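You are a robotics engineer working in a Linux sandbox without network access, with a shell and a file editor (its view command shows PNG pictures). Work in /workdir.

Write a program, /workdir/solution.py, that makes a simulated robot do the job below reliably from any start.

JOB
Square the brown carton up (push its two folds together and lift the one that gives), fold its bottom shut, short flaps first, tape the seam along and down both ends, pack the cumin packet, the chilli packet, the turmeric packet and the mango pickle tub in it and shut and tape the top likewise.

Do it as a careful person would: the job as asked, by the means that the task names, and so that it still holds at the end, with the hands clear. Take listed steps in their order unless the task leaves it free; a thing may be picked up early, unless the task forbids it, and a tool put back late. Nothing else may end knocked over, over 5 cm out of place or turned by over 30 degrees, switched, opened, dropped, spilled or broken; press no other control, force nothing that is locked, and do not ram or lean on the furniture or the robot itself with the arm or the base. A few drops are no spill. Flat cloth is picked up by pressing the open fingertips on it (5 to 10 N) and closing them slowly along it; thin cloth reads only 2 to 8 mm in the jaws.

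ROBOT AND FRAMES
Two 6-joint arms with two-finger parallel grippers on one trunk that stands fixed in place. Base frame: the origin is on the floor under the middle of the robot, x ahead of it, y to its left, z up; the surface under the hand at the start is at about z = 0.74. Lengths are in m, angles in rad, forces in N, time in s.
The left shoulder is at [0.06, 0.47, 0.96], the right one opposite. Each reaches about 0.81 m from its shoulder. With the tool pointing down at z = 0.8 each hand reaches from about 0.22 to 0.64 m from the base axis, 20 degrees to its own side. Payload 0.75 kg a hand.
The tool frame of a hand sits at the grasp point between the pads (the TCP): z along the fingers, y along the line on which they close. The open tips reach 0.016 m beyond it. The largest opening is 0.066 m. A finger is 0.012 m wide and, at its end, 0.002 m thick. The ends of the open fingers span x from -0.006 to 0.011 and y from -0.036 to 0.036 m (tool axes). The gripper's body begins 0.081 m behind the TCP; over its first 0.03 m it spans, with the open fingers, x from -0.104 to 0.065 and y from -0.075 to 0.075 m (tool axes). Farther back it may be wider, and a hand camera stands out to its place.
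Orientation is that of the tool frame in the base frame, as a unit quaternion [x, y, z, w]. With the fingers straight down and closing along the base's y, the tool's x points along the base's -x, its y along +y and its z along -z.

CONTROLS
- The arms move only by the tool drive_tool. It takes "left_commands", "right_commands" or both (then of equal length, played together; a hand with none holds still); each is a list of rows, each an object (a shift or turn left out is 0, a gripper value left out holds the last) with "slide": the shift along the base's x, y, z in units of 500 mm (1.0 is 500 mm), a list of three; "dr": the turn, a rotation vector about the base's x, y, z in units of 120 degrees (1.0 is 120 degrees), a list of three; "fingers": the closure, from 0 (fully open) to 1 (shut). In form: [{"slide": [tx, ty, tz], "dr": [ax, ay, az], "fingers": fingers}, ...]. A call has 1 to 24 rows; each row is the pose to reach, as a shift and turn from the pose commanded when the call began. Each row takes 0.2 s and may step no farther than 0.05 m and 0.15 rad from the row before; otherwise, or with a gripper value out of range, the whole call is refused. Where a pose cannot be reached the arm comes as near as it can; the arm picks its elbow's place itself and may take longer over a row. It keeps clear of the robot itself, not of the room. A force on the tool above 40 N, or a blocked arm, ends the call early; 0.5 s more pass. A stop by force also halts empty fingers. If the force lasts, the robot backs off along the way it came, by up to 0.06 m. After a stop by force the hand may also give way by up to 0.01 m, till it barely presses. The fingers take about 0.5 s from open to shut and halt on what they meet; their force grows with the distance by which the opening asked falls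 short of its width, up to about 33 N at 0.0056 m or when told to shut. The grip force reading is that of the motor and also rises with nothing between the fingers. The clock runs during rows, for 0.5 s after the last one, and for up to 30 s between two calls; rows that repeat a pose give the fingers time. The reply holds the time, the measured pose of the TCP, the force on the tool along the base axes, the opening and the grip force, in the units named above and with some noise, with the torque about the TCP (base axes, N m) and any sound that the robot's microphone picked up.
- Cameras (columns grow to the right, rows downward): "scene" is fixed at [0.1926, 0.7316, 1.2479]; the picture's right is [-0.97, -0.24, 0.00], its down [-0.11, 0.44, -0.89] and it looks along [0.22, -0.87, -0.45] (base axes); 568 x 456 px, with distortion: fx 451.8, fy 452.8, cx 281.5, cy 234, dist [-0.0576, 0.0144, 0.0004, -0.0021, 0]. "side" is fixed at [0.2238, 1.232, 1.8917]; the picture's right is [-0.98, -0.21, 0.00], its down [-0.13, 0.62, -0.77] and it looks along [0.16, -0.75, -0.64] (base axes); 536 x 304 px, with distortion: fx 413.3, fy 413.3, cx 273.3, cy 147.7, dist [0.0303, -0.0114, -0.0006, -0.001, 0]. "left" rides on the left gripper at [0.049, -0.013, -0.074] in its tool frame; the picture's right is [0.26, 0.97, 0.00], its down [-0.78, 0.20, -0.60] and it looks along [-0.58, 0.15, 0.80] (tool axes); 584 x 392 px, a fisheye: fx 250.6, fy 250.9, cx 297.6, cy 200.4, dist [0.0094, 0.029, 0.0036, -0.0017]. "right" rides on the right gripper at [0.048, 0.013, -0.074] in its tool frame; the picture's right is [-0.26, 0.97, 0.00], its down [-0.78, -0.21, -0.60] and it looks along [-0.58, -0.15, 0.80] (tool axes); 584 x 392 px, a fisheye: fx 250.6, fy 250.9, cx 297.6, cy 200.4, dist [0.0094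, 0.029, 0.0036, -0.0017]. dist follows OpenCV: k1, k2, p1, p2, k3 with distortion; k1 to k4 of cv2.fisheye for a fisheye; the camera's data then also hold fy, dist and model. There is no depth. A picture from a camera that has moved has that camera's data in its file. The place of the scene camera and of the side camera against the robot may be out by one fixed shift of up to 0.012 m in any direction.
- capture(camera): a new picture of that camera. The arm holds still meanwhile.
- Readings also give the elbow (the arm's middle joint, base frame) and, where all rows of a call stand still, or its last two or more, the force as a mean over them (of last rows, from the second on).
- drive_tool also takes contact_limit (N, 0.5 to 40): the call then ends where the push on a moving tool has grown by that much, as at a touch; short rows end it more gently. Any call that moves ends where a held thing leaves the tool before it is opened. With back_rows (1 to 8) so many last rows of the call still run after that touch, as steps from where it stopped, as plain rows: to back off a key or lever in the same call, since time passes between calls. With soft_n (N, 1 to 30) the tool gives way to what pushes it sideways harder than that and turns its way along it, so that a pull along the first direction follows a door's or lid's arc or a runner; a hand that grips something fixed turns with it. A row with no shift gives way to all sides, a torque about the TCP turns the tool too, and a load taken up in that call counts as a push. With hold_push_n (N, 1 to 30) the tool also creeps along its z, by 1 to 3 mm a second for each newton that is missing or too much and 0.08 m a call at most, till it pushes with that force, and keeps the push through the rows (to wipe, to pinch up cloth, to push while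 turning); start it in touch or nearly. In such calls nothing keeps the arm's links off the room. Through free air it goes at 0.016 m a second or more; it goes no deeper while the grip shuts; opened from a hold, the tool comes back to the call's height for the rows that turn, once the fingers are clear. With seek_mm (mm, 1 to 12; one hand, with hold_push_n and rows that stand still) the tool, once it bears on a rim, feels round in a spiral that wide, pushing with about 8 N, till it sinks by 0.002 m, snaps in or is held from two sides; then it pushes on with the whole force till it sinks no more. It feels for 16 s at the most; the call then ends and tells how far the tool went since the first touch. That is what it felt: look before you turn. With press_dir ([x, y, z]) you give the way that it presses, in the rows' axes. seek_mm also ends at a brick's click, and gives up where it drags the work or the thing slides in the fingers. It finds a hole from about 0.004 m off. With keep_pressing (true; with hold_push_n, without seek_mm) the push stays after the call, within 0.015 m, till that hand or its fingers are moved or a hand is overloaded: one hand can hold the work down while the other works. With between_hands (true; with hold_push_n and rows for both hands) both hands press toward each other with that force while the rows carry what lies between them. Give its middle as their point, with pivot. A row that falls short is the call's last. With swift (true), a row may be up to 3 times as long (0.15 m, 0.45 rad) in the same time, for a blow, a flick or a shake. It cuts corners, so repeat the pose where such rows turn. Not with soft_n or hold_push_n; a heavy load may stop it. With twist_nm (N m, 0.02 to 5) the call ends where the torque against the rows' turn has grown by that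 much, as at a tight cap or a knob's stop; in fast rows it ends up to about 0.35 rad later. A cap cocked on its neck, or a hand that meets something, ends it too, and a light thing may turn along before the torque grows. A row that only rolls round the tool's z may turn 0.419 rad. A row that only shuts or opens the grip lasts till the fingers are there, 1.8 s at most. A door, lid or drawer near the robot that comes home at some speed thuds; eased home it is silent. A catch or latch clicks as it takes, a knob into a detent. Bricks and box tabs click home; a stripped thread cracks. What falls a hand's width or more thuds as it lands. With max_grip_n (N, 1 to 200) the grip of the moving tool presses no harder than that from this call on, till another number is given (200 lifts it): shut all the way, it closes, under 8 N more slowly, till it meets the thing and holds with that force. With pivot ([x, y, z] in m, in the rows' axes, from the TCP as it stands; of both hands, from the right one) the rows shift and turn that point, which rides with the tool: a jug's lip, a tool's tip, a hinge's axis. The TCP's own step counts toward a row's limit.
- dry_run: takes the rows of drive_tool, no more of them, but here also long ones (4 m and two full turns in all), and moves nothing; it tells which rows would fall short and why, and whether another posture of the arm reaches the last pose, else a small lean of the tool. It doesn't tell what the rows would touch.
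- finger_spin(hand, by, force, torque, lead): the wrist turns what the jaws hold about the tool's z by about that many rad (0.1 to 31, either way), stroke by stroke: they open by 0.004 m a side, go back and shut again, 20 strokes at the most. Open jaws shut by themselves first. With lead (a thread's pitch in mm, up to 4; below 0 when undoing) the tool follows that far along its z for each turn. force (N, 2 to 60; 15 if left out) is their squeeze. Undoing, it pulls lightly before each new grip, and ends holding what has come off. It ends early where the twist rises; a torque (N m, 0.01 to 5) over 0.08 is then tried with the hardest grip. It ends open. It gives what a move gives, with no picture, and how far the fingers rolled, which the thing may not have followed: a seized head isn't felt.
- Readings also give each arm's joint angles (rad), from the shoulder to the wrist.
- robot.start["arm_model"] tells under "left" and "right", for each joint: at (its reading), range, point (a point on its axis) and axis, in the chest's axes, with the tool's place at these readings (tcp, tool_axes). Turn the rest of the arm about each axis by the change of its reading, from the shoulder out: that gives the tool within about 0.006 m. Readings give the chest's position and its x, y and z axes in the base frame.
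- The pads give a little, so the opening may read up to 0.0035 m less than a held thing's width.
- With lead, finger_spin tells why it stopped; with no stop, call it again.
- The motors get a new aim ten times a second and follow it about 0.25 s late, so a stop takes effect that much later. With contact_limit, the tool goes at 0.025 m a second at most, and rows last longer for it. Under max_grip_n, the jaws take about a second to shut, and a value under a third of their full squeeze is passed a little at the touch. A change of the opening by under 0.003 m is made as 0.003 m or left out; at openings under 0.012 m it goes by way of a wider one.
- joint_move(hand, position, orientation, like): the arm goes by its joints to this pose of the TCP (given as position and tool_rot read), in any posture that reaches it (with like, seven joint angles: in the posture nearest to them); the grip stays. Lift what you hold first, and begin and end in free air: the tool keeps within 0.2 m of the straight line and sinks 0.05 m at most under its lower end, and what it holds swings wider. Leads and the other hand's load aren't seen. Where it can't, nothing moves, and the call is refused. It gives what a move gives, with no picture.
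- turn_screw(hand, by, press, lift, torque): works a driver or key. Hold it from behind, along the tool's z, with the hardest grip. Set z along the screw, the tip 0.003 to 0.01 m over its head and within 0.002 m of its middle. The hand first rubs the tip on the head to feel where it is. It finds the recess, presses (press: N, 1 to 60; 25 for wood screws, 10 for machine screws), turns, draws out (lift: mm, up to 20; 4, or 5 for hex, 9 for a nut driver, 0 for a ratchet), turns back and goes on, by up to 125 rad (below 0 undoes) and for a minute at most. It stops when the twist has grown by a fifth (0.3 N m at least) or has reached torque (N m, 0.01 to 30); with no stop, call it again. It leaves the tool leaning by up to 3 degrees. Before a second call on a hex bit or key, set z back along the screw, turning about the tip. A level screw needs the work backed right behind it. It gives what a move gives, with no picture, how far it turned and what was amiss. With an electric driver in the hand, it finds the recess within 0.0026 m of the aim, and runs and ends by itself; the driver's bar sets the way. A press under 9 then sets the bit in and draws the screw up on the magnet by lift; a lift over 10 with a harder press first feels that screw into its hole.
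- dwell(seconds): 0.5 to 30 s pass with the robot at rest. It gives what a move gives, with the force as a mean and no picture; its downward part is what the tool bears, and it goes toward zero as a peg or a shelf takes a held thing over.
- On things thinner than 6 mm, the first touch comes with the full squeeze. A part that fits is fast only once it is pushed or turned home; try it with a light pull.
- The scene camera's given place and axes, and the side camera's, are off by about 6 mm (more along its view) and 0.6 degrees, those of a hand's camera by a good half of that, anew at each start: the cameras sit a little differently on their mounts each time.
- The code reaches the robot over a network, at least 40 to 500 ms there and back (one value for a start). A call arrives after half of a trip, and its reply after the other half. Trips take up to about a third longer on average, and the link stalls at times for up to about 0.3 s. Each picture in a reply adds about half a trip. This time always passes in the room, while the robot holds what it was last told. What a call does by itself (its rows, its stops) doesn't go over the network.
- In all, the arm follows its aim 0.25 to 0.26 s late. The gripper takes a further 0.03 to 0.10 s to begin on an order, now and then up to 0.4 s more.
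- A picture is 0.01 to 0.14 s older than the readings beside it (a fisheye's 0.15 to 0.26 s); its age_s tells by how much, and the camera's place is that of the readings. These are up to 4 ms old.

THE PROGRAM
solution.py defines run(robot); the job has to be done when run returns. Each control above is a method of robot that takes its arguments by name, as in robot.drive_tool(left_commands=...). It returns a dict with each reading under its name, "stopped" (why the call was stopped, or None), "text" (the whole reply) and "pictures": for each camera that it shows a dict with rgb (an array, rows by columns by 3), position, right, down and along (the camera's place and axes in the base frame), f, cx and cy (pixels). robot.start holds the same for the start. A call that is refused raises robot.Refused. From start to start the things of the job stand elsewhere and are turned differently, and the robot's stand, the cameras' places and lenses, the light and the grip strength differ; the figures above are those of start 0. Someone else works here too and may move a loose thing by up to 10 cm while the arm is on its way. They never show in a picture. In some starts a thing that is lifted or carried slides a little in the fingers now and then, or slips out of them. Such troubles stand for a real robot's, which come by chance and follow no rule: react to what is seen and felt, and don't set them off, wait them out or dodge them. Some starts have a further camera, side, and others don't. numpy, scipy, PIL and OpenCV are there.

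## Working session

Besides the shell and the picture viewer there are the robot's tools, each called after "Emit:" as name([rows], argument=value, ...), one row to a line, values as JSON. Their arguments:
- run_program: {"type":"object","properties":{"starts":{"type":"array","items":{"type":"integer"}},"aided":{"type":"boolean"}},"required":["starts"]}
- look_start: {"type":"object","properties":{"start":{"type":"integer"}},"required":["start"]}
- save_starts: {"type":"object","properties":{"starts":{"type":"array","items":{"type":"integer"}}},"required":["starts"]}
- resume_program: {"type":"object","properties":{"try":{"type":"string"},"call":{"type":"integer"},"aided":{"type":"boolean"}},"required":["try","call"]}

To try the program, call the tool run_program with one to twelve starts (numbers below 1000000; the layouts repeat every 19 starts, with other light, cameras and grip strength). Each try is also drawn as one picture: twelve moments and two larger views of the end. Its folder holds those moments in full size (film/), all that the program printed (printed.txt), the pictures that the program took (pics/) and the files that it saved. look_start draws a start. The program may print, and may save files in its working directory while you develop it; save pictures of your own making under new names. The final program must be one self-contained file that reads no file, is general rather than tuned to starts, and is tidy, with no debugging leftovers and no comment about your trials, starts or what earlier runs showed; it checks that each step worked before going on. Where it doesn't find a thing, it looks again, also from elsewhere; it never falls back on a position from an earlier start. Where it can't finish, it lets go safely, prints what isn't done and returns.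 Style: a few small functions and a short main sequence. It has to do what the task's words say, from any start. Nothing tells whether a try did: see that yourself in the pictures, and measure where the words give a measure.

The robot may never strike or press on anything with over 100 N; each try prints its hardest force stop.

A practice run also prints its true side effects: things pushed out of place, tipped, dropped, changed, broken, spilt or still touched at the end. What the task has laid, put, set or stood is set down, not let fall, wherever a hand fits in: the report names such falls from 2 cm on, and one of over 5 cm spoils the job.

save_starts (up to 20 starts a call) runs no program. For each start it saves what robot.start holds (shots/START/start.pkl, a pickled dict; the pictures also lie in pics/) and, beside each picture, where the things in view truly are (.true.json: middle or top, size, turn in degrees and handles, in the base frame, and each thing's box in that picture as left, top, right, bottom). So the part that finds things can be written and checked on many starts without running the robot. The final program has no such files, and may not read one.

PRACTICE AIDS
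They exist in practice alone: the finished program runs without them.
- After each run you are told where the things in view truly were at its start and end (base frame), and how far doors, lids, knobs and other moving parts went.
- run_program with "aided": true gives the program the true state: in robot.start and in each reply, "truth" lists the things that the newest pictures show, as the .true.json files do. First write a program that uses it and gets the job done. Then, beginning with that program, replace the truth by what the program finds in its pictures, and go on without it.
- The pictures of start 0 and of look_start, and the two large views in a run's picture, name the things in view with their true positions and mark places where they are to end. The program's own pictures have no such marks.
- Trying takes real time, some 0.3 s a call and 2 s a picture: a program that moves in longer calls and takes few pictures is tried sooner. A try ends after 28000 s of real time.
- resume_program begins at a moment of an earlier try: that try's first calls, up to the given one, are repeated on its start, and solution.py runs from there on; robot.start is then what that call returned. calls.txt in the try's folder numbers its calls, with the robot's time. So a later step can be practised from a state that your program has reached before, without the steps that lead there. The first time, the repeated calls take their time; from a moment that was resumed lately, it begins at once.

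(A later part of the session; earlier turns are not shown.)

```bash
cd /workdir; cat src/40_squaring.py src/50_closing.py src/60_taping.py
```

```text
# ---------------------------------------------------------------- squaring the carton up and turning it

def feel_down(rig, *hands):
    """Lowers hands in small steps till each bears on something."""
    for _ in range(12):
        rig.move(**{hand: [(rig.arm[hand].aim[0] - Z * 0.003, None)] for hand in hands}, free=False)
        hands = [hand for hand in hands if rig.arm[hand].p[2] - rig.arm[hand].aim[0][2] < 0.0015 or rig.arm[hand].force[2] < 9]
        if not hands:
            return
    raise Stopped('nothing was felt under the fingers')


def slide_flat(rig, flat, goal):
    """Both hands press on the flat carton and slide it to the goal, with its folds pointing away."""
    def pose(hand, share, up, push=0.0):
        Q = turn(Z, flat.yaw * (1 - share))
        point = flat.middle + (goal - flat.middle) * share + Q @ [0, 0.05 if hand == 'left' else -0.1, 0.009 + up]
        return *touching(point, Q @ leaning(Y * SIDE[hand], 20), Z, 0.046), -Z * push

    beyond = 1 + 0.008 / max(np.linalg.norm(goal - flat.middle), 0.03)
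    rig.travel(*both(pose, (0, 0.08)), fingers=dict(left=0.3, right=0.3))
    rig.move(*both(pose, (0, 0.014)))
    rig.move(*both(pose, (0, 0, 9)), free=False, step=0.01)
    rig.move(*both(pose, (beyond, 0, 9)), free=False, step=0.012, spin=0.05)
    rig.move(*both(pose, (1, 0.05)), free=False)
    flat.moved(goal, 0)


def fold_at(corner):
    """Where the fold that gives stands from the hinge of its wall."""
    return turn(X, -corner) @ -Y * WIDTH


def wedge_under(rig, flat):
    """The left hand backs the left fold; the right slides along the table till it meets the right fold."""
    def pose(hand, up, gap=0.0):
        if hand == 'left':
            return touching(flat.at(0, LENGTH / 2 + 0.01, up), frame(-Y - Z, Y), Z)
        return touching(flat.at(0, -LENGTH / 2 - WIDTH - 0.017 + gap, up), leaning(Y, 31), Z)

    right = rig.arm['right']
    rig.travel(*both(pose, (0.05,)), fingers=dict(left=1, right=1))
    rig.move(*both(pose, (0.011,)), step=0.015)
    feel_down(rig, *HANDS)
    table = right.p[2] - pose('right', 0)[0][2]
    rig.go('right', pose('right', table + 0.002), free=False)
    rig.go('right', pose('right', table + 0.001, 0.004), step=0.004)
    level = right.aim[0][2]
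    for _ in range(8):
        rig.go('right', (right.aim[0] + [0, 0.008, (level - right.p[2]) * 0.6], None), free=False, step=0.004)
        if right.aim[0][1] - right.p[1] > 0.007:
            return
    raise Stopped('the fold was not felt')


def square_up(rig, flat):
    """Pushes the folds together, lifts the right one, and bends the corners well past square so that they stay."""
    def lift(corner, push, down=0.0):
        return hinge + fold_at(corner), None, unit(Y * LENGTH - fold_at(corner)) * push - Z * down

    def top(corner, up, push=0.0):
        point = flat.at(0, -0.02, 2 * CARD + up) + fold_at(corner)
        return *tip_at(point, frame(turn(X, -36) @ -Z, Y)), -Z * push

    left, right = rig.arm['left'], rig.arm['right']
    wedge_under(rig, flat)
    hinge = right.p - fold_at(2)
    for corner, push in ((2, 15), (10, 20), (20, 18), (35, 15), (50, 14)):
        rig.move([(None, None, -Y * push * 0.7)], [lift(corner, push)], free=False, step=0.008)
    rig.move([(None, None, -Y * 4)], [lift(corner, 7) for corner in (60, 70, 80, 88)], free=False, step=0.014)
    rig.move([(None, None)], [lift(90, 5, 8)], free=False, step=0.014)
    rig.go('left', (left.aim[0] + [0, 0.02, 0.015], None), (left.aim[0] + [0, 0.05, 0.17], None), top(94, 0.03), top(94, 0.012))
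    feel_down(rig, 'left')
    up = left.p[2] - top(90, 0)[0][2]
    rig.move([top(corner, up, 8) for corner in (100, 104)], [lift(corner, 3.5, 1) for corner in (96, 100)], free=False, step=0.012)
    rig.go('right', (right.p + [0, -0.02, 0.015], None), (right.p + [0, -0.1, 0.05], None), free=False)
    rig.go('left', *[top(corner, up, 8) for corner in (112, 120, 128, 136)], free=False, step=0.012)
    rig.robot.dwell(seconds=3)
    rig.go('left', top(125, up, 4), top(112, up, 3), top(100, up + 0.002), top(94, up + 0.008), top(94, up + 0.05), free=False, step=0.016)
    flat.opened(88)


def roll_carton(rig, start, yaw, half, rolls, lift, end, closure):
    """Clamps the carton between the hands' fingertips, lifts it, rolls it about their line and sets it down."""
    def pose(hand, middle, roll, yaw=0.0, gap=0.0):
        Q, s = turn(Z, yaw), SIDE[hand]
        return *tip_at(middle - Q @ Y * s * (half + gap), Q @ turn(Y, roll) @ frame(s * Y, s * Z)), Q @ Y * s * 10 * (gap == 0)

    first, last = rolls
    high = np.array([end[0], end[1], start[2] + lift])
    rig.travel(*both(pose, (start + Z * 0.15, first, yaw, 0.03)), fingers=dict(left=closure, right=closure))
    rig.move(*both(pose, (start, first, yaw, 0.016)))
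    rig.move(*both(pose, (start, first, yaw)), free=False, step=0.008)
    rig.move(*both(pose, (start + Z * 0.05, first, yaw), (high, first + 15)), free=False, step=0.015)
    rig.move(*both(pose, (high, (first + last) / 2), (high, last - 10)), free=False)
    rig.move(*both(pose, (end + Z * 0.015, last)), free=False, step=0.015)
    rig.move(*both(pose, (end - Z * 0.003, last)), free=False, step=0.005)
    rig.move(*both(pose, (end, last, 0, 0.025)), free=False, step=0.01)
    rig.move(*both(pose, (end + Z * 0.15, last, 0, 0.04)), free=False)


def stand_up(rig, flat):
    """Stands the squared carton on its top flaps, its bottom up."""
    start = flat.at(0, -0.087 / np.tan(np.radians(flat.corner)), 0.094)
    end = np.array([0.335, start[1], TABLE + FLAP + HEIGHT / 2 - 0.001])
    roll_carton(rig, start, flat.yaw, LENGTH / 2 + CARD, (-60, 30), 0.085, end, 0)


def turn_over(rig, box, goal):
    roll_carton(rig, box.middle + Z * 0.09, box.yaw, WIDTH / 2 + CARD, (0, 180), 0.1, goal + Z * 0.087, 0.7)


# ---------------------------------------------------------------- folding the flaps

def fold_short_flaps(rig, box):
    """With the seam across the table, bends both short flaps well past level, so that they stay nearly shut."""
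    def pose(hand, angle, off=0.0, radius=0.05):
        s, inward = SIDE[hand], box.axes[:, 0] * SIDE[hand]
        point, normal = box.flap(2 + int(s), angle, radius, s * 0.02)
        R = turn(box.axes[:, 0], -12) @ turn(np.cross(Z, inward), -np.interp(angle, [0, 45, 125], [42, 36, 22])) @ frame(-Z, box.axes[:, 0])
        return *touching(point + normal * off, R, normal), -normal * 3 * (off == 0)

    rig.travel(*both(pose, (0, 0.04, 0.11)), fingers=dict(left=1, right=1))
    rig.move(*both(pose, (0, 0.018)))
    rig.move(*both(pose, *[(angle,) for angle in np.linspace(5, 130, 9)]), free=False, step=0.013)
    rig.robot.dwell(seconds=8)
    rig.move(*both(pose, (105,), (85,), (68, 0.004), (60, 0.03), (60, 0.08)), free=False, step=0.02)
    box.flaps[[1, 3]] = 76


def fold_far_flap(rig, box, pincher):
    """One hand holds the short flaps level while the other bends the far long flap over them."""
    holder, inward = HANDS[pincher == 'left'], box.axes[:, 0] * SIDE[pincher]

    def hold(up):
        return tip_at(box.at(0, 0.028, up), leaning(-box.axes[:, 1], 4) @ turn(Z, 180))

    def pinch(angle, depth):
        point, normal = box.flap(0, angle, 0.058)
        return tip_at(point - normal * CARD / 2 - inward * (0.101 - depth), frame(inward, normal * SIDE[pincher]))

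    rig.travel(**{holder: [hold(0.1)], pincher: [pinch(0, -0.07)]}, fingers=dict(left=0, right=0))
    rig.move(**{holder: [hold(0.045)], pincher: [pinch(0, -0.02)]})
    rig.go(holder, hold(-0.018), free=False, step=0.01)
    rig.go(pincher, pinch(0, 0.018), step=0.015)
    rig.go(pincher, fingers=1, free=False)
    rig.go(pincher, *[pinch(angle, 0.018) for angle in (15, 30, 45)], free=False, spin=0.09)
    rig.go(holder, hold(0.09), free=False)
    rig.go(pincher, *[pinch(angle, 0.018) for angle in (60, 78)], free=False, spin=0.09)
    rig.robot.dwell(seconds=5)
    rig.go(pincher, *[pinch(angle, 0.018) for angle in (60, 45)], free=False)
    rig.go(pincher, fingers=0.7, free=False)
    rig.go(pincher, pinch(45, -0.05), free=False)
    rig.go(pincher, (rig.arm[pincher].p + Z * 0.1, None), free=False)
    box.flaps[:] = 42, 88, 0, 88


def swing(rig, box, goal, by):
    """The left hand takes the upright near or left flap and slides the carton to the goal, turning it by so many degrees."""
    def pose(share, up):
        Q = turn(Z, box.yaw + 90 + by * share)
        return box.at(z=up) + (goal - box.middle) * share + Q @ X * (WIDTH + CARD) / 2, Q @ leaning(-Y, 10)

    park(rig, 'right')
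    rig.travel([pose(0, 0.115)], fingers=dict(left=0.2))
    rig.go('left', pose(0, 0.055), step=0.015)
    rig.go('left', fingers=1, free=False)
    rig.go('left', *[pose(share, 0.057) for share in np.linspace(0.1, 1, 10)], free=False, step=0.015, spin=0.08)
    rig.go('left', fingers=0.3, free=False)
    rig.go('left', pose(1, 0.12))
    box.moved(goal, box.yaw + by)


def fold_long_flaps(rig, box):
    """With the seam pointing away, the right hand presses its long flap shut and so holds the carton against the left."""
    def pose(hand, angle, off=0.0, push=0.0, radius=0.05):
        point, normal = box.flap(1 - int(SIDE[hand]), angle, radius)
        return *touching(point + normal * off, leaning(box.axes[:, 1] * SIDE[hand], 46), normal), -normal * push

    rig.travel([pose('left', 0, 0.04, 0, 0.11)], [pose('right', 20, 0.05, 0, 0.11)], fingers=dict(left=1, right=1))
    rig.move([pose('left', 0, 0.015, 0, 0.063)], [pose('right', 30, 0.015)])
    rig.go('right', *[pose('right', angle) for angle in (40, 55, 70, 85)], pose('right', 90, 0, 20), free=False, step=0.014)
    rig.move([pose('left', angle, 0, 4, 0.063 - angle / 7000) for angle in range(0, 91, 15)],
             [(None, None, box.axes @ [0, 4, -20])], free=False, step=0.012)
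    rig.move(*both(pose, (90, 0, 10)), free=False)
    rig.robot.dwell(seconds=6)
    rig.move(*both(pose, (70,), (50, 0.008), (40, 0.06)), free=False, step=0.02)
    box.flaps[:] = 52, 88, 52, 88


def hold_seam(rig, box):
    """The left hand's open fingers press both long flaps down at the near end."""
    def pose(up):
        return touching(box.at(-0.08, 0, 0.002 + up), leaning(box.axes[:, 0], 25), Z, 0.066)

    rig.travel([pose(0.09)], fingers=dict(left=0))
    rig.go('left', pose(0.06))
    rig.go('left', pose(0.008), (*pose(0), -Z * 18), free=False, step=0.012)
    box.flaps[:] = 90


def hold_edge(rig, box):
    """The left hand leaves the seam to the tape and holds the carton down by its left flap."""
    def pose(up):
        return touching(box.at(0, 0.06, 0.003 + up), box.axes @ turn(X, -40) @ leaning(X, 10), Z)

    p = rig.arm['left'].p + Z * 0.02
    rig.go('left', (p, None), free=False)
    rig.go('left', (p + box.axes @ [0, 0.08, 0.02], None), pose(0.03), fingers=1)
    rig.go('left', pose(0.005), (*pose(0), -Z * 14), step=0.01, free=False)


# ---------------------------------------------------------------- the tape gun

# In the gun's own axes as it lies: x from the handle to the nose, z up.
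GRIP, ROLLER, NOSE, BALANCE = np.array([[-0.045, -0.017, -0.007], [0.141, -0.051, 0], [0.15, -0.051, -0.029], [0.03, -0.005, -0.005]])
HOLD = frame(turn(Y, -38) @ -Z, -Y)
ROLLER_RADIUS, GUN_WEIGHT = 0.0115, 4.2


def tipped(gun, angle, up=0.0, yaw=0.0):
    """The hand on the handle of the gun, which is raised on its nose by an angle."""
    rise = (turn(Y, angle) @ (GRIP - NOSE) - GRIP + NOSE)[2]
    return gun.at(*GRIP) + Z * (gun.size[2] / 2 + rise + up), turn(Z, yaw) @ gun.axes @ turn(Y, angle) @ HOLD


def take_gun(rig, gun):
    """Raises the gun on its nose before it is lifted, so that it hangs from the fingers and doesn't turn in them."""
    rig.travel(None, [tipped(gun, 0, 0.22)], fingers=dict(right=0))
    rig.go('right', tipped(gun, 0, 0.08))
    middle = gun.middle
    if not recognise(rig, gun, [rig.look('right')], wobble=WOBBLE / 100) or np.linalg.norm(gun.middle - middle) > 0.03:
        raise Stopped('the tape gun is not where it was')
    rig.go('right', tipped(gun, 0, 0.04))
    rig.go('right', tipped(gun, 0), step=0.015)
    rig.go('right', fingers=1, free=False, max_grip_n=200)
    if not 0.012 < rig.arm['right'].opening < 0.03:
        raise Stopped('the tape gun was missed')
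    rig.go('right', *[(*tipped(gun, angle), Z * 3) for angle in (10, 25, 40, 55)], free=False)
    rig.arm['right'].carry(GUN_WEIGHT, HOLD.T @ (BALANCE - GRIP), HOLD.T @ (ROLLER - GRIP))
    rig.go('right', tipped(gun, 60, 0.04, -10), tipped(gun, 75, 0.12, -50))


def put_gun(rig, gun):
    rig.go('right', tipped(gun, 75, 0.12, -50), tipped(gun, 60, 0.04, -10), tipped(gun, 50, 0.02))
    rig.go('right', tipped(gun, 45), free=False, step=0.01)
    rig.arm['right'].carry(GUN_WEIGHT / 2)
    rig.go('right', *[tipped(gun, angle) for angle in (30, 15, 5, 0)], free=False, step=0.015)
    rig.arm['right'].carry()
    rig.go('right', fingers=0, free=False)
    rig.go('right', tipped(gun, 0, 0.04), tipped(gun, 0, 0.22), free=False)


def roll_tape(rig, box):
    """Rolls the tape up the far wall, along the seam and down the near wall, and pulls it off."""
    far, near = LENGTH / 2 + 0.006 + ROLLER_RADIUS, -LENGTH / 2 - 0.002 - ROLLER_RADIUS

    def pose(along, up, lean, forward=0.0, down=0.0, across=0.0):
        G = box.axes @ turn(Y, -lean) @ np.column_stack([-Z, X, -Y])
        return box.at(along, across, up + 0.003 + ROLLER_RADIUS) + G @ (GRIP - ROLLER), G @ HOLD, box.axes @ [forward, 0, -down]

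    def roll(*way, **options):
        rig.go('right', *[pose(*step) for step in way], **{'free': False, **options})

    roll((far + 0.02, 0.01, 0, 0, 0, -0.12), (far + 0.025, -0.03, 0, 0, 0, -0.03), free=True)
    roll((far + 0.015, -0.06, 0), free=True)
    roll((far, -0.06, 0, -5), step=0.005)
    roll((far, -0.05, 0, -5, -3), (far, -0.015, 0, -5, -3), step=0.004)
    roll((far - 0.002, 0.008, 0, -1, -3), step=0.005)
    roll((far - 0.018, 0.006, 0, -2), step=0.006)
    roll((far - 0.025, -0.002, 2, 0, 10), (far - 0.075, -0.002, 3, 0, 10), step=0.008)
    hold_edge(rig, box)
    roll((near + 0.11, -0.002, 10, 0, 10), (near + 0.06, -0.002, 25, 0, 8), (near + 0.025, 0, 52, 0, 6), step=0.01, spin=0.06)
    roll((near + 0.005, 0, 54, 0, 5), (near - 0.008, -0.006, 54, 0, 2), (near - 0.006, -0.018, 54), step=0.005)
    roll((near, -0.018, 58, 7), (near, -0.06, 60, 7), step=0.004)
    roll((near, -0.06, 42, 4), (near - 0.03, -0.055, 40), step=0.008, spin=0.05)
    roll((near - 0.04, 0.05, 32), step=0.02)
    rig.go('left', (rig.arm['left'].p + box.axes @ [0, 0.02, 0.05], None), free=False)
    roll((near, 0.07, 20, 0, 0, -0.12), (0.06, 0.06, 0, 0, 0, -0.2))


def is_taped(rig, box):
    """Looks at the near end and the seam from the left, and at the far end from the right."""
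    rig.travel([viewpoint('left', box.at(), 35 - box.yaw, 50)], [viewpoint('right', box.at(), 130 - box.yaw, 50, 0.33)], fingers=dict(left=0, right=0))
    near, far = (Outline(rig.look(hand), TINTS['tape']) for hand in HANDS)
    wall = LENGTH / 2 + CARD
    stretches = [(near, -wall, -0.025), (far, wall, -0.025), *[(near, along, 0.004) for along in np.linspace(-0.085, 0.085, 5)]]
    across = np.linspace(-0.03, 0.03, 21)
    return all((o.camera.sample(o.vote, [box.at(x, y, z) for y in across]) > 0).mean() > 0.4 for o, x, z in stretches)
```

```bash
cd /workdir; cat src/70_packing.py dev/dbg.py dev/off.py dev/aid.py dev/full.py
```

```text
# ---------------------------------------------------------------- packing

def hand_points():
    """Points on the open fingers, the gripper's body, its cameras and the wrist, in tool axes."""
    points = [(x, s * y, 0.016 - d) for d in np.arange(0, 0.09, 0.012) for s in (-1, 1)
              for x in (-0.006 - d / 4, 0.011 + d / 7) for y in (0.033, 0.036 + d / 2)]
    points += product((-0.032, 0.032), np.linspace(-0.075, 0.075, 7), (-0.081, -0.11))
    points += product((-0.104, 0.065), (-0.025, 0, 0.025), (-0.075, -0.1, -0.13))
    return np.array(points + list(product((-0.04, 0.04), (-0.035, 0.035), np.linspace(-0.12, -0.24, 5))))


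def clearance(points, blocks):
    half = np.linalg.norm(blocks[:, :, :3], axis=1)[:, None]
    beyond = np.abs((points - blocks[:, None, :, 3]) @ (blocks[:, :, :3] / half)) - half
    return (np.linalg.norm(np.maximum(beyond, 0), axis=2) + np.minimum(beyond.max(2), 0)).min()


def grasp_pose(thing, grasp, back=0.0, up=0.0):
    """A grasp is how far ahead of the middle the fingertips go, the way they come from, and the hand's lean, roll and skew."""
    ahead, heading, lean, roll, skew = grasp
    along = turn(Z, heading + thing.yaw) @ X
    toward = turn(Z, skew) @ along
    R = turn(toward, roll) @ leaning(toward, lean)
    return tip_at(thing.middle + along * ahead + Z * (thing.grip[1] - abs(roll) * 0.0002 + up) - R[:, 2] * back, R)


def grasp_cost(thing, hand, grasp, others):
    """Grows with an awkward hand, a stretched arm and a want of room."""
    p, R = grasp_pose(thing, grasp)
    q = joints_for(hand, p, R, np.array([0, 0, 0, 0, 1.0, 0]))
    if joint_margin(q) < 0.15 or q[4] < 0.3:
        return np.inf
    top = np.array(list(product((-1, 0, 1), (-1, 1), [1], [1]))) @ thing.bulk().T
    points = np.vstack([top, *[p + (hand_points() - Z * back) @ R.T for back in (0, 0.025, 0.05)]])
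    room = clearance(points, np.array([slab((0, 1), (-1, 1), (0.6, TABLE)), *[other.bulk() for other in others]]))
    stretch = np.linalg.norm(p - HAND * R[:, 2] - shoulder(hand))
    faults = [(grasp[2] - 25) / 12, grasp[3] / 12, grasp[4] / 14, max(stretch - 0.55, 0) / 0.015, max(0.012 - room, 0) / 0.004]
    return np.sum(np.square(faults)) + 0.2 * abs(q[5])


def plan_grasp(thing, others, ahead, hands=HANDS):
    """The best grasp, with its cost and its hand."""
    tilts = range(-24, 25, 12)
    ways = product(range(0, 360, 10), [0], [0]) if isinstance(thing, Tub) else product((0, 180), tilts, tilts)
    grasps = [(ahead, heading, lean, roll, skew) for (heading, roll, skew), lean in product(ways, range(15, 56, 10))]
    return min((grasp_cost(thing, hand, grasp, others), hand, grasp) for hand in hands for grasp in grasps)


def pick(rig, thing, hand, grasp):
    """Aims anew from close by, grips the thing and lifts it."""
    park(rig, HANDS[hand == 'left'])
    rig.travel(**{hand: [in_reach(hand, *grasp_pose(thing, grasp, 0.05, 0.17))]}, fingers={hand: 0})
    rig.go(hand, grasp_pose(thing, grasp, 0.05, 0.04), grasp_pose(thing, grasp, 0.05))
    middle, yaw = thing.middle, thing.yaw
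    if not recognise(rig, thing, [rig.look(hand)], wobble=WOBBLE / 100) or np.linalg.norm(thing.middle - middle) > 0.025:
        raise Stopped(f'the {thing.name} is not where it was')
    thing.yaw = yaw if isinstance(thing, Tub) else yaw + (thing.yaw - yaw + 90) % 180 - 90
    rig.go(hand, grasp_pose(thing, grasp, 0.04))
    rig.go(hand, grasp_pose(thing, grasp), step=0.012)
    rig.go(hand, fingers=1, free=False, max_grip_n=15)
    if abs(rig.arm[hand].opening - thing.width) > 0.008:
        raise Stopped(f'the {thing.name} was missed')
    rig.go(hand, grasp_pose(thing, grasp, 0, 0.03), step=0.012)
    rig.go(hand, in_reach(hand, *grasp_pose(thing, grasp, 0.03, 0.12)))


def draw_near(rig, thing, others):
    """Takes a thing that lies awkwardly by its near end and sets it down where it can be taken well."""
    easy, plans = (-thing.size[0] / 4, 0, 25, 0, 0), []
    for hand in HANDS:
        cost, _, grasp = plan_grasp(thing, others, easy[0], [hand])
        for y in np.linspace(-0.12, 0.12, 13):
            spot = copy(thing)
            spot.moved([0.515, y], np.degrees(np.arctan2(y - shoulder(hand)[1], 0.455)))
            plans.append((cost + grasp_cost(spot, hand, easy, others), hand, grasp, spot))
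    cost, hand, grasp, spot = min(plans, key=lambda plan: plan[0])
    if cost == np.inf:
        raise Failed(f'the {thing.name} is out of reach')
    pick(rig, thing, hand, grasp)
    rig.travel(**{hand: [grasp_pose(spot, easy, 0, 0.12)]})
    rig.go(hand, grasp_pose(spot, easy, 0, 0.035))
    rig.go(hand, grasp_pose(spot, easy), free=False, step=0.008)
    rig.go(hand, fingers=0, free=False, max_grip_n=200)
    rig.go(hand, grasp_pose(spot, easy, 0.03, 0.02), grasp_pose(spot, easy, 0.03, 0.2))
    thing.moved(spot.middle, spot.yaw)


def inside(box, along, across, up):
    """The fingertips over the floor of the carton, which stands with its seam across the table; across is away from the robot."""
    toward = -box.axes[:, 1] * np.sign(across)
    lean = 25 if across > 0 else np.interp(up, [0.15, 0.21], [25, 8])
    return tip_at(box.at(along, -across, 0.0075 - box.rim + up), leaning(toward, lean))


def place(rig, box, thing, hand, along, across):
    """Lowers the thing between the flaps, sets it on the floor and lets it go."""
    middle = np.sign(across) * 0.018
    rig.go(hand, in_reach(hand, rig.arm[hand].aim[0] * [1, 1, 0] + Z * 1.02, rig.arm[hand].aim[1]))
    rig.travel(**{hand: [inside(box, along / 2, middle, 0.255)]})
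    rig.go(hand, inside(box, along / 2, middle, 0.215))
    rig.go(hand, inside(box, along, middle, 0.168), inside(box, along, across, 0.152), inside(box, along, across, thing.grip[1] + 0.012),
           free=False, step=0.015)
    rig.go(hand, inside(box, along, across, thing.grip[1] + 0.001), free=False, step=0.005)
    rig.go(hand, fingers=0.05, free=False, max_grip_n=200)
    if along:
        push_aside(rig, box, hand, np.sign(along), along, across)
    rig.go(hand, inside(box, 0, across * 0.9, 0.1), inside(box, 0, across * 0.9, 0.152), inside(box, 0, middle, 0.235), free=False)


def push_aside(rig, box, hand, side, along, across):
    """The fingers go down shut beside the packet and open, so that they push it to the end of the carton."""
    near = across - 0.008
    rig.go(hand, inside(box, along, across, 0.058), free=False)
    rig.go(hand, inside(box, -side * 0.012, near, 0.058), fingers=1, free=False)
    rig.go(hand, inside(box, -side * 0.012, near, 0.027), free=False, step=0.01)
    rig.go(hand, *[inside(box, side * s, near, 0.027) for s in np.linspace(-0.009, 0.015, 8)], fingers=(1, 0), free=False)
    rig.go(hand, inside(box, 0, near, 0.043), fingers=0.3, free=False)


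def is_packed(rig, box, thing):
    """Looks down into the carton for the thing's tint."""
    hand = min(HANDS, key=lambda hand: np.linalg.norm(rig.arm[hand].p - box.middle))
    rig.travel(**{hand: [viewpoint(hand, box.at(z=-0.05), 80, 80, 0.36)]}, fingers={hand: 0})
    camera = rig.look(hand)
    floor = grid((-0.1, 0.1), (-0.07, 0.07), thing.levels[-1] + 0.0075, CELL) @ box.axes.T + box.middle
    return (camera.sample(Outline(camera, TINTS[thing.name]).vote, floor) > 0).sum() * CELL ** 2 > 0.0008


def pack(rig, box, thing, goods, gun, spot):
    """Puts one thing into the carton at a spot of its floor; the other goods still lie on the table."""
    locate(rig, thing, *goods)
    others = [box, gun, *goods]
    cost, hand, grasp = plan_grasp(thing, others, thing.grip[0])
    if cost > 6.5:
        draw_near(rig, thing, others)
        locate(rig, thing, *goods)
        cost, hand, grasp = plan_grasp(thing, others, thing.grip[0])
    if cost == np.inf:
        raise Failed(f'the {thing.name} cannot be gripped')
    pick(rig, thing, hand, grasp)
    place(rig, box, thing, hand, *spot)


# ---- development logging (never part of the final program)
import pickle, traceback, sys, base64
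def say(*a):
    with open('say.txt', 'a') as f: print(*a, file=f)
def note(*a):
    say(*a)
    with open("note.txt", "a") as f: print(f'#{NCALL[0]}', *a, file=f)
def r3(x, n=3): return np.round(np.asarray(x, float), n).tolist()
def ri(x): return str(np.int32(np.round(x)).tolist()).replace(' ', '')
RIG = []; JOB = []; LOG = []; TRUTH = {}; NCALL = [0]; MEMO = {}
def _note(o):
    for t in o.get('truth') or []: TRUTH[t['name'].replace('brown carton ', '')] = dict(t, n=NCALL[0])
def flaps(): return ' '.join(f"{''.join(w[0] for w in k.split()[:2])}={v['now']:.0f}" for k, v in sorted(TRUTH.items()) if 'now' in v and v['n'] >= NCALL[0] - 1 and abs(v['now']) > 3.5 and abs(v['now'] - 90) > 3.5 and k not in ('back wall', 'right wall'))
def tline():
    c = TRUTH.get('brown carton')
    return f"C{ri(np.array(c['centre']) * 1000)} {c['yaw']:.0f} {c.get('tilt')} " + flaps() if c else ''
class Spy:
    def __init__(s, robot): s.r = robot; s.start = robot.start; s.Refused = robot.Refused; _note(robot.start)
    def __getattr__(s, name):
        def call(**kw):
            o = getattr(s.r, name)(**kw); NCALL[0] += 1; _note(o)
            LOG.append(dict(n=NCALL[0], name=name, kw=kw, o={k: v for k, v in o.items() if k not in ('pictures', 'truth')}, pic=(o.get('pictures') or {}).get(kw.get('camera')), cam=kw.get('camera'), bias=RIG[0].bias, TRUTH=dict(TRUTH)))
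            return o
        return call
_follow = Rig.follow
def _logged(s, paths, fingers={}, free=True, **options):
    aims = {h: v[-1] for h, v in paths.items()}; n0 = len(s.heard); fr = sys._getframe(1)
    while fr.f_code.co_name in ('move', 'go', 'travel', 'roll', 'f2'): fr = fr.f_back
    try: _follow(s, paths, fingers, free, **options)
    finally:
        line = f"#{NCALL[0]} {s.reply['time_s']:.0f}s {fr.f_code.co_name}"
        for h, (p, R, *_) in aims.items():
            a = s.arm[h]; line += f" {h[0].upper()}{ri(p * 1000)} e{ri((a.p - p) * 1000)} {np.degrees(np.linalg.norm(rotvec(a.R @ R.T))):.0f}d F{ri(a.force)} o{a.opening*1000:.0f}"
        _state(s); say(line, tline(), s.heard[n0:], s.reply['stopped'] or '')
        if s.heard[n0:] or s.reply['stopped']: note(fr.f_code.co_name, s.heard[n0:], s.reply['stopped'] or '')
Rig.follow = _logged
def _state(rig):
    if not LOG: return
    LOG[-1]['state'] = {h: dict(a.__dict__) for h, a in rig.arm.items()}; MEMO['bias'] = rig.bias, rig.certainty
    MEMO['job'] = {k: (type(v).__name__, v.__dict__) for k, v in JOB[0].__dict__.items() if isinstance(v, Thing)}
    LOG[-1]['memo'] = pickle.dumps(MEMO)
def true_pose(th):
    get = lambda k: TRUTH[k] if k in TRUTH and TRUTH[k]['n'] >= NCALL[0] - 1 else None
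    if isinstance(th, LyingCarton):
        t = get('brown carton'); return t and [*t['centre'][:2], t['yaw'] + 90]
    if isinstance(th, Carton):
        f, b, t = get('brown carton'), get('back wall'), get('inside')
        if f and b: return [*(np.array(f['centre']) + b['centre'])[:2] / 2, f['yaw']]
        return t and [*t['top'][:2], t['yaw']]
    t = get('blue tape gun' if th.name == 'tape gun' else th.name)
    return t and [*t['centre'][:2], t['yaw'] + 90 * ('packet' in th.name)]
SC = []; _rough, _fit, _rec = rough_pose, fit, recognise
def rough_pose(*a): o = _rough(*a); SC.append(o[0]); return o
def fit(*a, **k):
    o = _fit(*a, **k); SC.append(o[1])
    if k.get('learn'): note('calibrated', r3(o[0]), r3(o[1], 2), *[ri(RIG[0].bias[BIAS[h]] * np.repeat([1000, 57.3, 57.3, 57.3], 3)) for h in HANDS])
    return o
def recognise(rig, th, cams, **k):
    SC.clear(); m0, y0 = th.middle, th.yaw; ok = _rec(rig, th, cams, **k); t = true_pose(th); _state(rig)
    note(th.name.split()[0], 'ok' if ok else 'NOT FOUND', r3(SC, 2), ri([*th.middle[:2] * 1000, th.yaw]), 'vs expected', ri([*(th.middle - m0)[:2] * 1000, (th.yaw - y0 + 90) % 180 - 90]),
         'err ' + ri([*(th.middle[:2] - t[:2]) * 1000, (th.yaw - t[2] + 90) % 180 - 90]) if t else '', ri(th.flaps) if hasattr(th, 'flaps') else '', ri(th.corner) if hasattr(th, 'corner') else '', flaps() if th.name == 'carton' else '')
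    return ok
def _wrap(name):
    f = globals()[name]
    def g(*a, **k): o = f(*a, **k); note(name, o); return o
    globals()[name] = g
for _n in ('is_packed', 'is_taped', 'plan_grasp'): _wrap(_n)
def steps(job, first=0, last=99):
    for k, (name, step) in enumerate(STEPS.items()):
        if first <= k <= last: note('=====', k, name, f"{job.rig.reply['time_s']:.0f}s"); step(job); dump()
    if last == 99: park(job.rig, *HANDS); note('===== END', f"{job.rig.reply['time_s']:.0f}s")
def dump(): pickle.dump(LOG, open('log.pkl', 'wb'))
def run(robot):
    if 'RESUME' in globals(): NCALL[0] = RESUME[0]
    rig = Rig(Spy(robot)); RIG.append(rig); job = Job(rig); JOB.append(job)
    if 'RESUME' in globals():
        st, memo, truth = pickle.loads(base64.b64decode(RESUME[1]))
        MEMO.update(pickle.loads(memo))
        for k, v in truth.items(): TRUTH.setdefault(k, v)
        for h, d in st.items(): rig.arm[h].__dict__.update(d)
        rig.bias, rig.certainty = MEMO['bias']
        for k, (cls, d) in MEMO['job'].items(): o = object.__new__(globals()[cls]); o.__dict__.update(d); setattr(job, k, o)
        if 'left_position' in robot.start: rig.take(robot.start)
    try: trial(job)
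    except Exception: note(traceback.format_exc()[-900:]); print(traceback.format_exc()[-300:])
    dump()
import sys, glob, json, pickle, os
from PIL import Image
for _f in sorted(glob.glob('/workdir/src/[0-8]*.py')): exec(compile(open(_f).read(),_f,'exec'))
def Cam(pic, hand='left', joints=np.zeros(6), bias=BIAS_SPREAD*0):
    pic=dict(pic); pic.setdefault('fy',pic['f'])
    c=Camera(pic,hand,joints,bias); c.rgb=pic['rgb']; return c
class R0:
    def __init__(s): s.bias, s.certainty = np.zeros(24), np.diag(BIAS_SPREAD ** -2.0)
    def calibrate(s, b, c): s.bias, s.certainty = b, c
def cams(run, bias=None):
    out = []
    for e in log(run):
        if 'left_position' in e['o']: last = e['o']
        if e['cam'] in HANDS:
            b = bias if bias is not None else e['bias'][:24] if e.get('bias') is not None else BIAS_SPREAD*0
            out.append(Cam(e['pic'], e['cam'], np.delete(last[e['cam'] + '_joint angles'], 2), b)); out[-1].n=e['n']
    return out
def startcams(s):
    S=pickle.load(open(f'/workdir/shots/{s}/start.pkl','rb')); return [Cam(S['pictures'][h],h,np.delete(S[h+'_joint angles'],2)) for h in HANDS]
def overlay(cam, B, scale=0.7, ol=None, gain=1.3):
    im=draw(cam,[],scale,gain=gain)
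    if ol is not None:
        for a in ol.points: cv2.circle(im,tuple(np.int32(a*scale)),0,(0,255,255),-1)
    i,sp,n=silhouette(B,cam.p)
    for a in cam.project(np.einsum('nij,nj->ni',B[i],sp)): cv2.circle(im,tuple(np.int32(np.clip(a*scale,-999,999))),1,(255,0,255),-1)
    return im
def all_things(): return [Packet(n+' packet') for n in ('cumin','chilli','turmeric')]+[Tub('mango pickle tub'),Gun()]
def true_pose(T,th):
    if isinstance(th,LyingCarton): o,y=flat_truth(T); return np.array([*o[:2],y])
    t=T.get('blue tape gun' if th.name=='tape gun' else th.name)
    if t is None: return np.zeros(3)
    return np.array([*t['centre'][:2],t['yaw']+90*('packet' in th.name)])
def perr(th,tp):
    d=(th.yaw-tp[2]+90)%180-90 if 'gun' not in th.name else (th.yaw-tp[2]+180)%360-180
    return f"{(th.middle[0]-tp[0])*1000:.0f},{(th.middle[1]-tp[1])*1000:.0f},{d*('tub' not in th.name):.1f}"
np.set_printoptions(linewidth=200,suppress=True,precision=4)
def r3(x, n=3): return np.round(np.asarray(x, float), n).tolist()
def loadpic(path):
    d = json.load(open(path.replace('.png', '.json'))); d['rgb'] = np.array(Image.open(path).convert('RGB')); return d
def draw(cam, segs, scale=1.5, col=(255, 0, 255), img=None, gain=1.0):
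    if img is None:
        img = cv2.resize(np.clip(cam.rgb * gain, 0, 255).astype(np.uint8), None, fx=scale, fy=scale, interpolation=cv2.INTER_CUBIC)
    for a, b in segs:
        P = np.linspace(a, b, 16); uv = (cam.project(P) + 0.5) * scale - 0.5
        if np.abs(uv).max() < 1e4: cv2.polylines(img, [np.round(uv * 16).astype(np.int32)], False, col, 1, cv2.LINE_AA, 4)
    return img
def sheet(imgs, out, cols=3):
    H = max(i.shape[0] for i in imgs); W = max(i.shape[1] for i in imgs); rows = (len(imgs) + cols - 1) // cols
    m = np.zeros((H * rows, W * cols, 3), np.uint8)
    for k, i in enumerate(imgs): m[(k // cols) * H:(k // cols) * H + i.shape[0], (k % cols) * W:(k % cols) * W + i.shape[1]] = i
    Image.fromarray(m).save(out)
def loop(P): return [(P[i], P[(i + 1) % len(P)]) for i in range(len(P))]
def lastrun(): return sorted(glob.glob('/workdir/runs/*'))[-1]
def rectify(cam, o, ex, ey, xr, yr, res=0.0004, gain=1.0, grid=0.02):
    xs = np.arange(xr[0], xr[1], res); ys = np.arange(yr[0], yr[1], res)
    X = np.asarray(o) + xs[None, :, None] * np.asarray(ex) + ys[:, None, None] * np.asarray(ey)
    uv = cam.project(X).astype(np.float32)
    im = cv2.remap(np.clip(cam.rgb * gain, 0, 255).astype(np.uint8), uv[..., 0], uv[..., 1], cv2.INTER_CUBIC)
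    if grid:
        ov = im.copy()
        for g in np.arange(np.ceil(xr[0] / grid), xr[1] / grid):
            i = int(round((g * grid - xr[0]) / res)); cv2.line(ov, (i, 0), (i, len(ys)), (255, 0, 0), 1)
        for g in np.arange(np.ceil(yr[0] / grid), yr[1] / grid):
            i = int(round((g * grid - yr[0]) / res)); cv2.line(ov, (0, i), (len(xs), i), (255, 0, 0), 1)
        im = cv2.addWeighted(im, 0.7, ov, 0.3, 0)
        for g in np.arange(np.ceil(xr[0] / grid), xr[1] / grid):
            cv2.putText(im, f'{g*grid*1000:.0f}', (int((g * grid - xr[0]) / res) + 1, 10), 0, 0.35, (255, 255, 0), 1)
        for g in np.arange(np.ceil(yr[0] / grid), yr[1] / grid):
            cv2.putText(im, f'{g*grid*1000:.0f}', (1, int((g * grid - yr[0]) / res) - 1), 0, 0.35, (255, 255, 0), 1)
    return im
def plot(series, w=260, h=200, title='', rng=None):
    im = np.full((h, w, 3), 255, np.uint8); A = np.vstack([np.c_[x, y] for x, y in series])
    lo, hi = (A.min(0), A.max(0)) if rng is None else (np.array(rng[0]), np.array(rng[1]))
    T = lambda P: ((P - lo) / (hi - lo + 1e-9) * [w - 20, -(h - 30)] + [10, h - 10]).astype(np.int32)
    cv2.line(im, tuple(T(np.array([lo[0], 0]))), tuple(T(np.array([hi[0], 0]))), (200, 200, 200))
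    for (x, y), c in zip(series, [(255, 0, 0), (0, 150, 0), (0, 0, 255), (200, 120, 0), (150, 0, 150), (0, 150, 150)] * 5):
        P = T(np.c_[x, y]); cv2.polylines(im, [P], False, c, 1, cv2.LINE_AA)
        for p in P: cv2.circle(im, tuple(p), 1, c, -1)
    cv2.putText(im, f'{title} y {lo[1]:.3g}..{hi[1]:.3g}', (2, 12), 0, 0.4, (0, 0, 0), 1)
    return im

def log(run=None): return pickle.load(open((run or lastrun())+'/log.pkl','rb'))
def shots(run=None, out='/workdir/tmp/a.png', cols=3, scale=0.9, sel=None, cams=None, gain=1.4):
    P=[e for e in log(run) if e['cam'] and (cams is None or e['cam'] in cams)]
    if sel is not None: P=[P[i] for i in sel] if not isinstance(sel,slice) else P[sel]
    ims=[]
    for e in P:
        im=draw(Cam(e['pic']),[],scale,gain=gain); cv2.putText(im,f"#{e['n']} {e['cam']}",(4,14),0,0.5,(255,255,0),1); ims.append(im)
    sheet(ims,out,cols)
def truth(s):
    T = {}
    for f in glob.glob(f'/workdir/shots/{s}/pics/*.true.json'): T.update({t['name'].replace('brown carton ', ''): t for t in json.load(open(f))['things']})
    return T
def flat_truth(T):
    t = T['inside']
    yaw = t['yaw'] + 90
    return np.array(t['top']) * [1, 1, 0] + turn(Z, yaw) @ X * 0.0447, yaw
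def replay(run, a=0, b=9999, both=False):
    for e in log(run if '/' in run else glob.glob(f'/workdir/runs/{run}*')[0]):
        if a <= e['n'] <= b and 'state' in e:
            s = f"#{e['n']}"
            for h, d in e['state'].items():
                if both or h + '_commands' in e['kw']: s += f" {h[0].upper()} {r3(d['aim'][0])} e{np.int32(np.round((d['p'] - d['aim'][0]) * 1000)).tolist()} F{np.int32(d['force']).tolist()} o{d['opening'] * 1000:.0f}"
            T = e.get('TRUTH', {}); c = T.get('brown carton')
            if c: s += f" C{c['centre']} {c['yaw']:.0f} {c.get('tilt')}"
            s += ' ' + ' '.join(f"{''.join(w[0] for w in k.split()[:2])}={v['now']:.0f}" for k, v in sorted(T.items()) if 'now' in v and v['n'] == e['n'] and abs(v['now']) > 3.5 and abs(v['now'] - 90) > 3)
            print(s.replace(', ', ','), e['o']['stopped'] or '')
def true_roller(T, R):
    t = T['blue tape gun']; c, h = np.array(t['centre']), np.array(t['handles'][0])
    d = unit(c - h); gy = -unit(R[:, 1] - d * (d @ R[:, 1])); gz = np.cross(d, gy)
    G = turn(gz, -np.degrees(np.arctan2(0.017, 0.094))) @ np.column_stack([d, gy, gz])
    return c + G @ ROLLER, G
def trial(job): steps(job)
```

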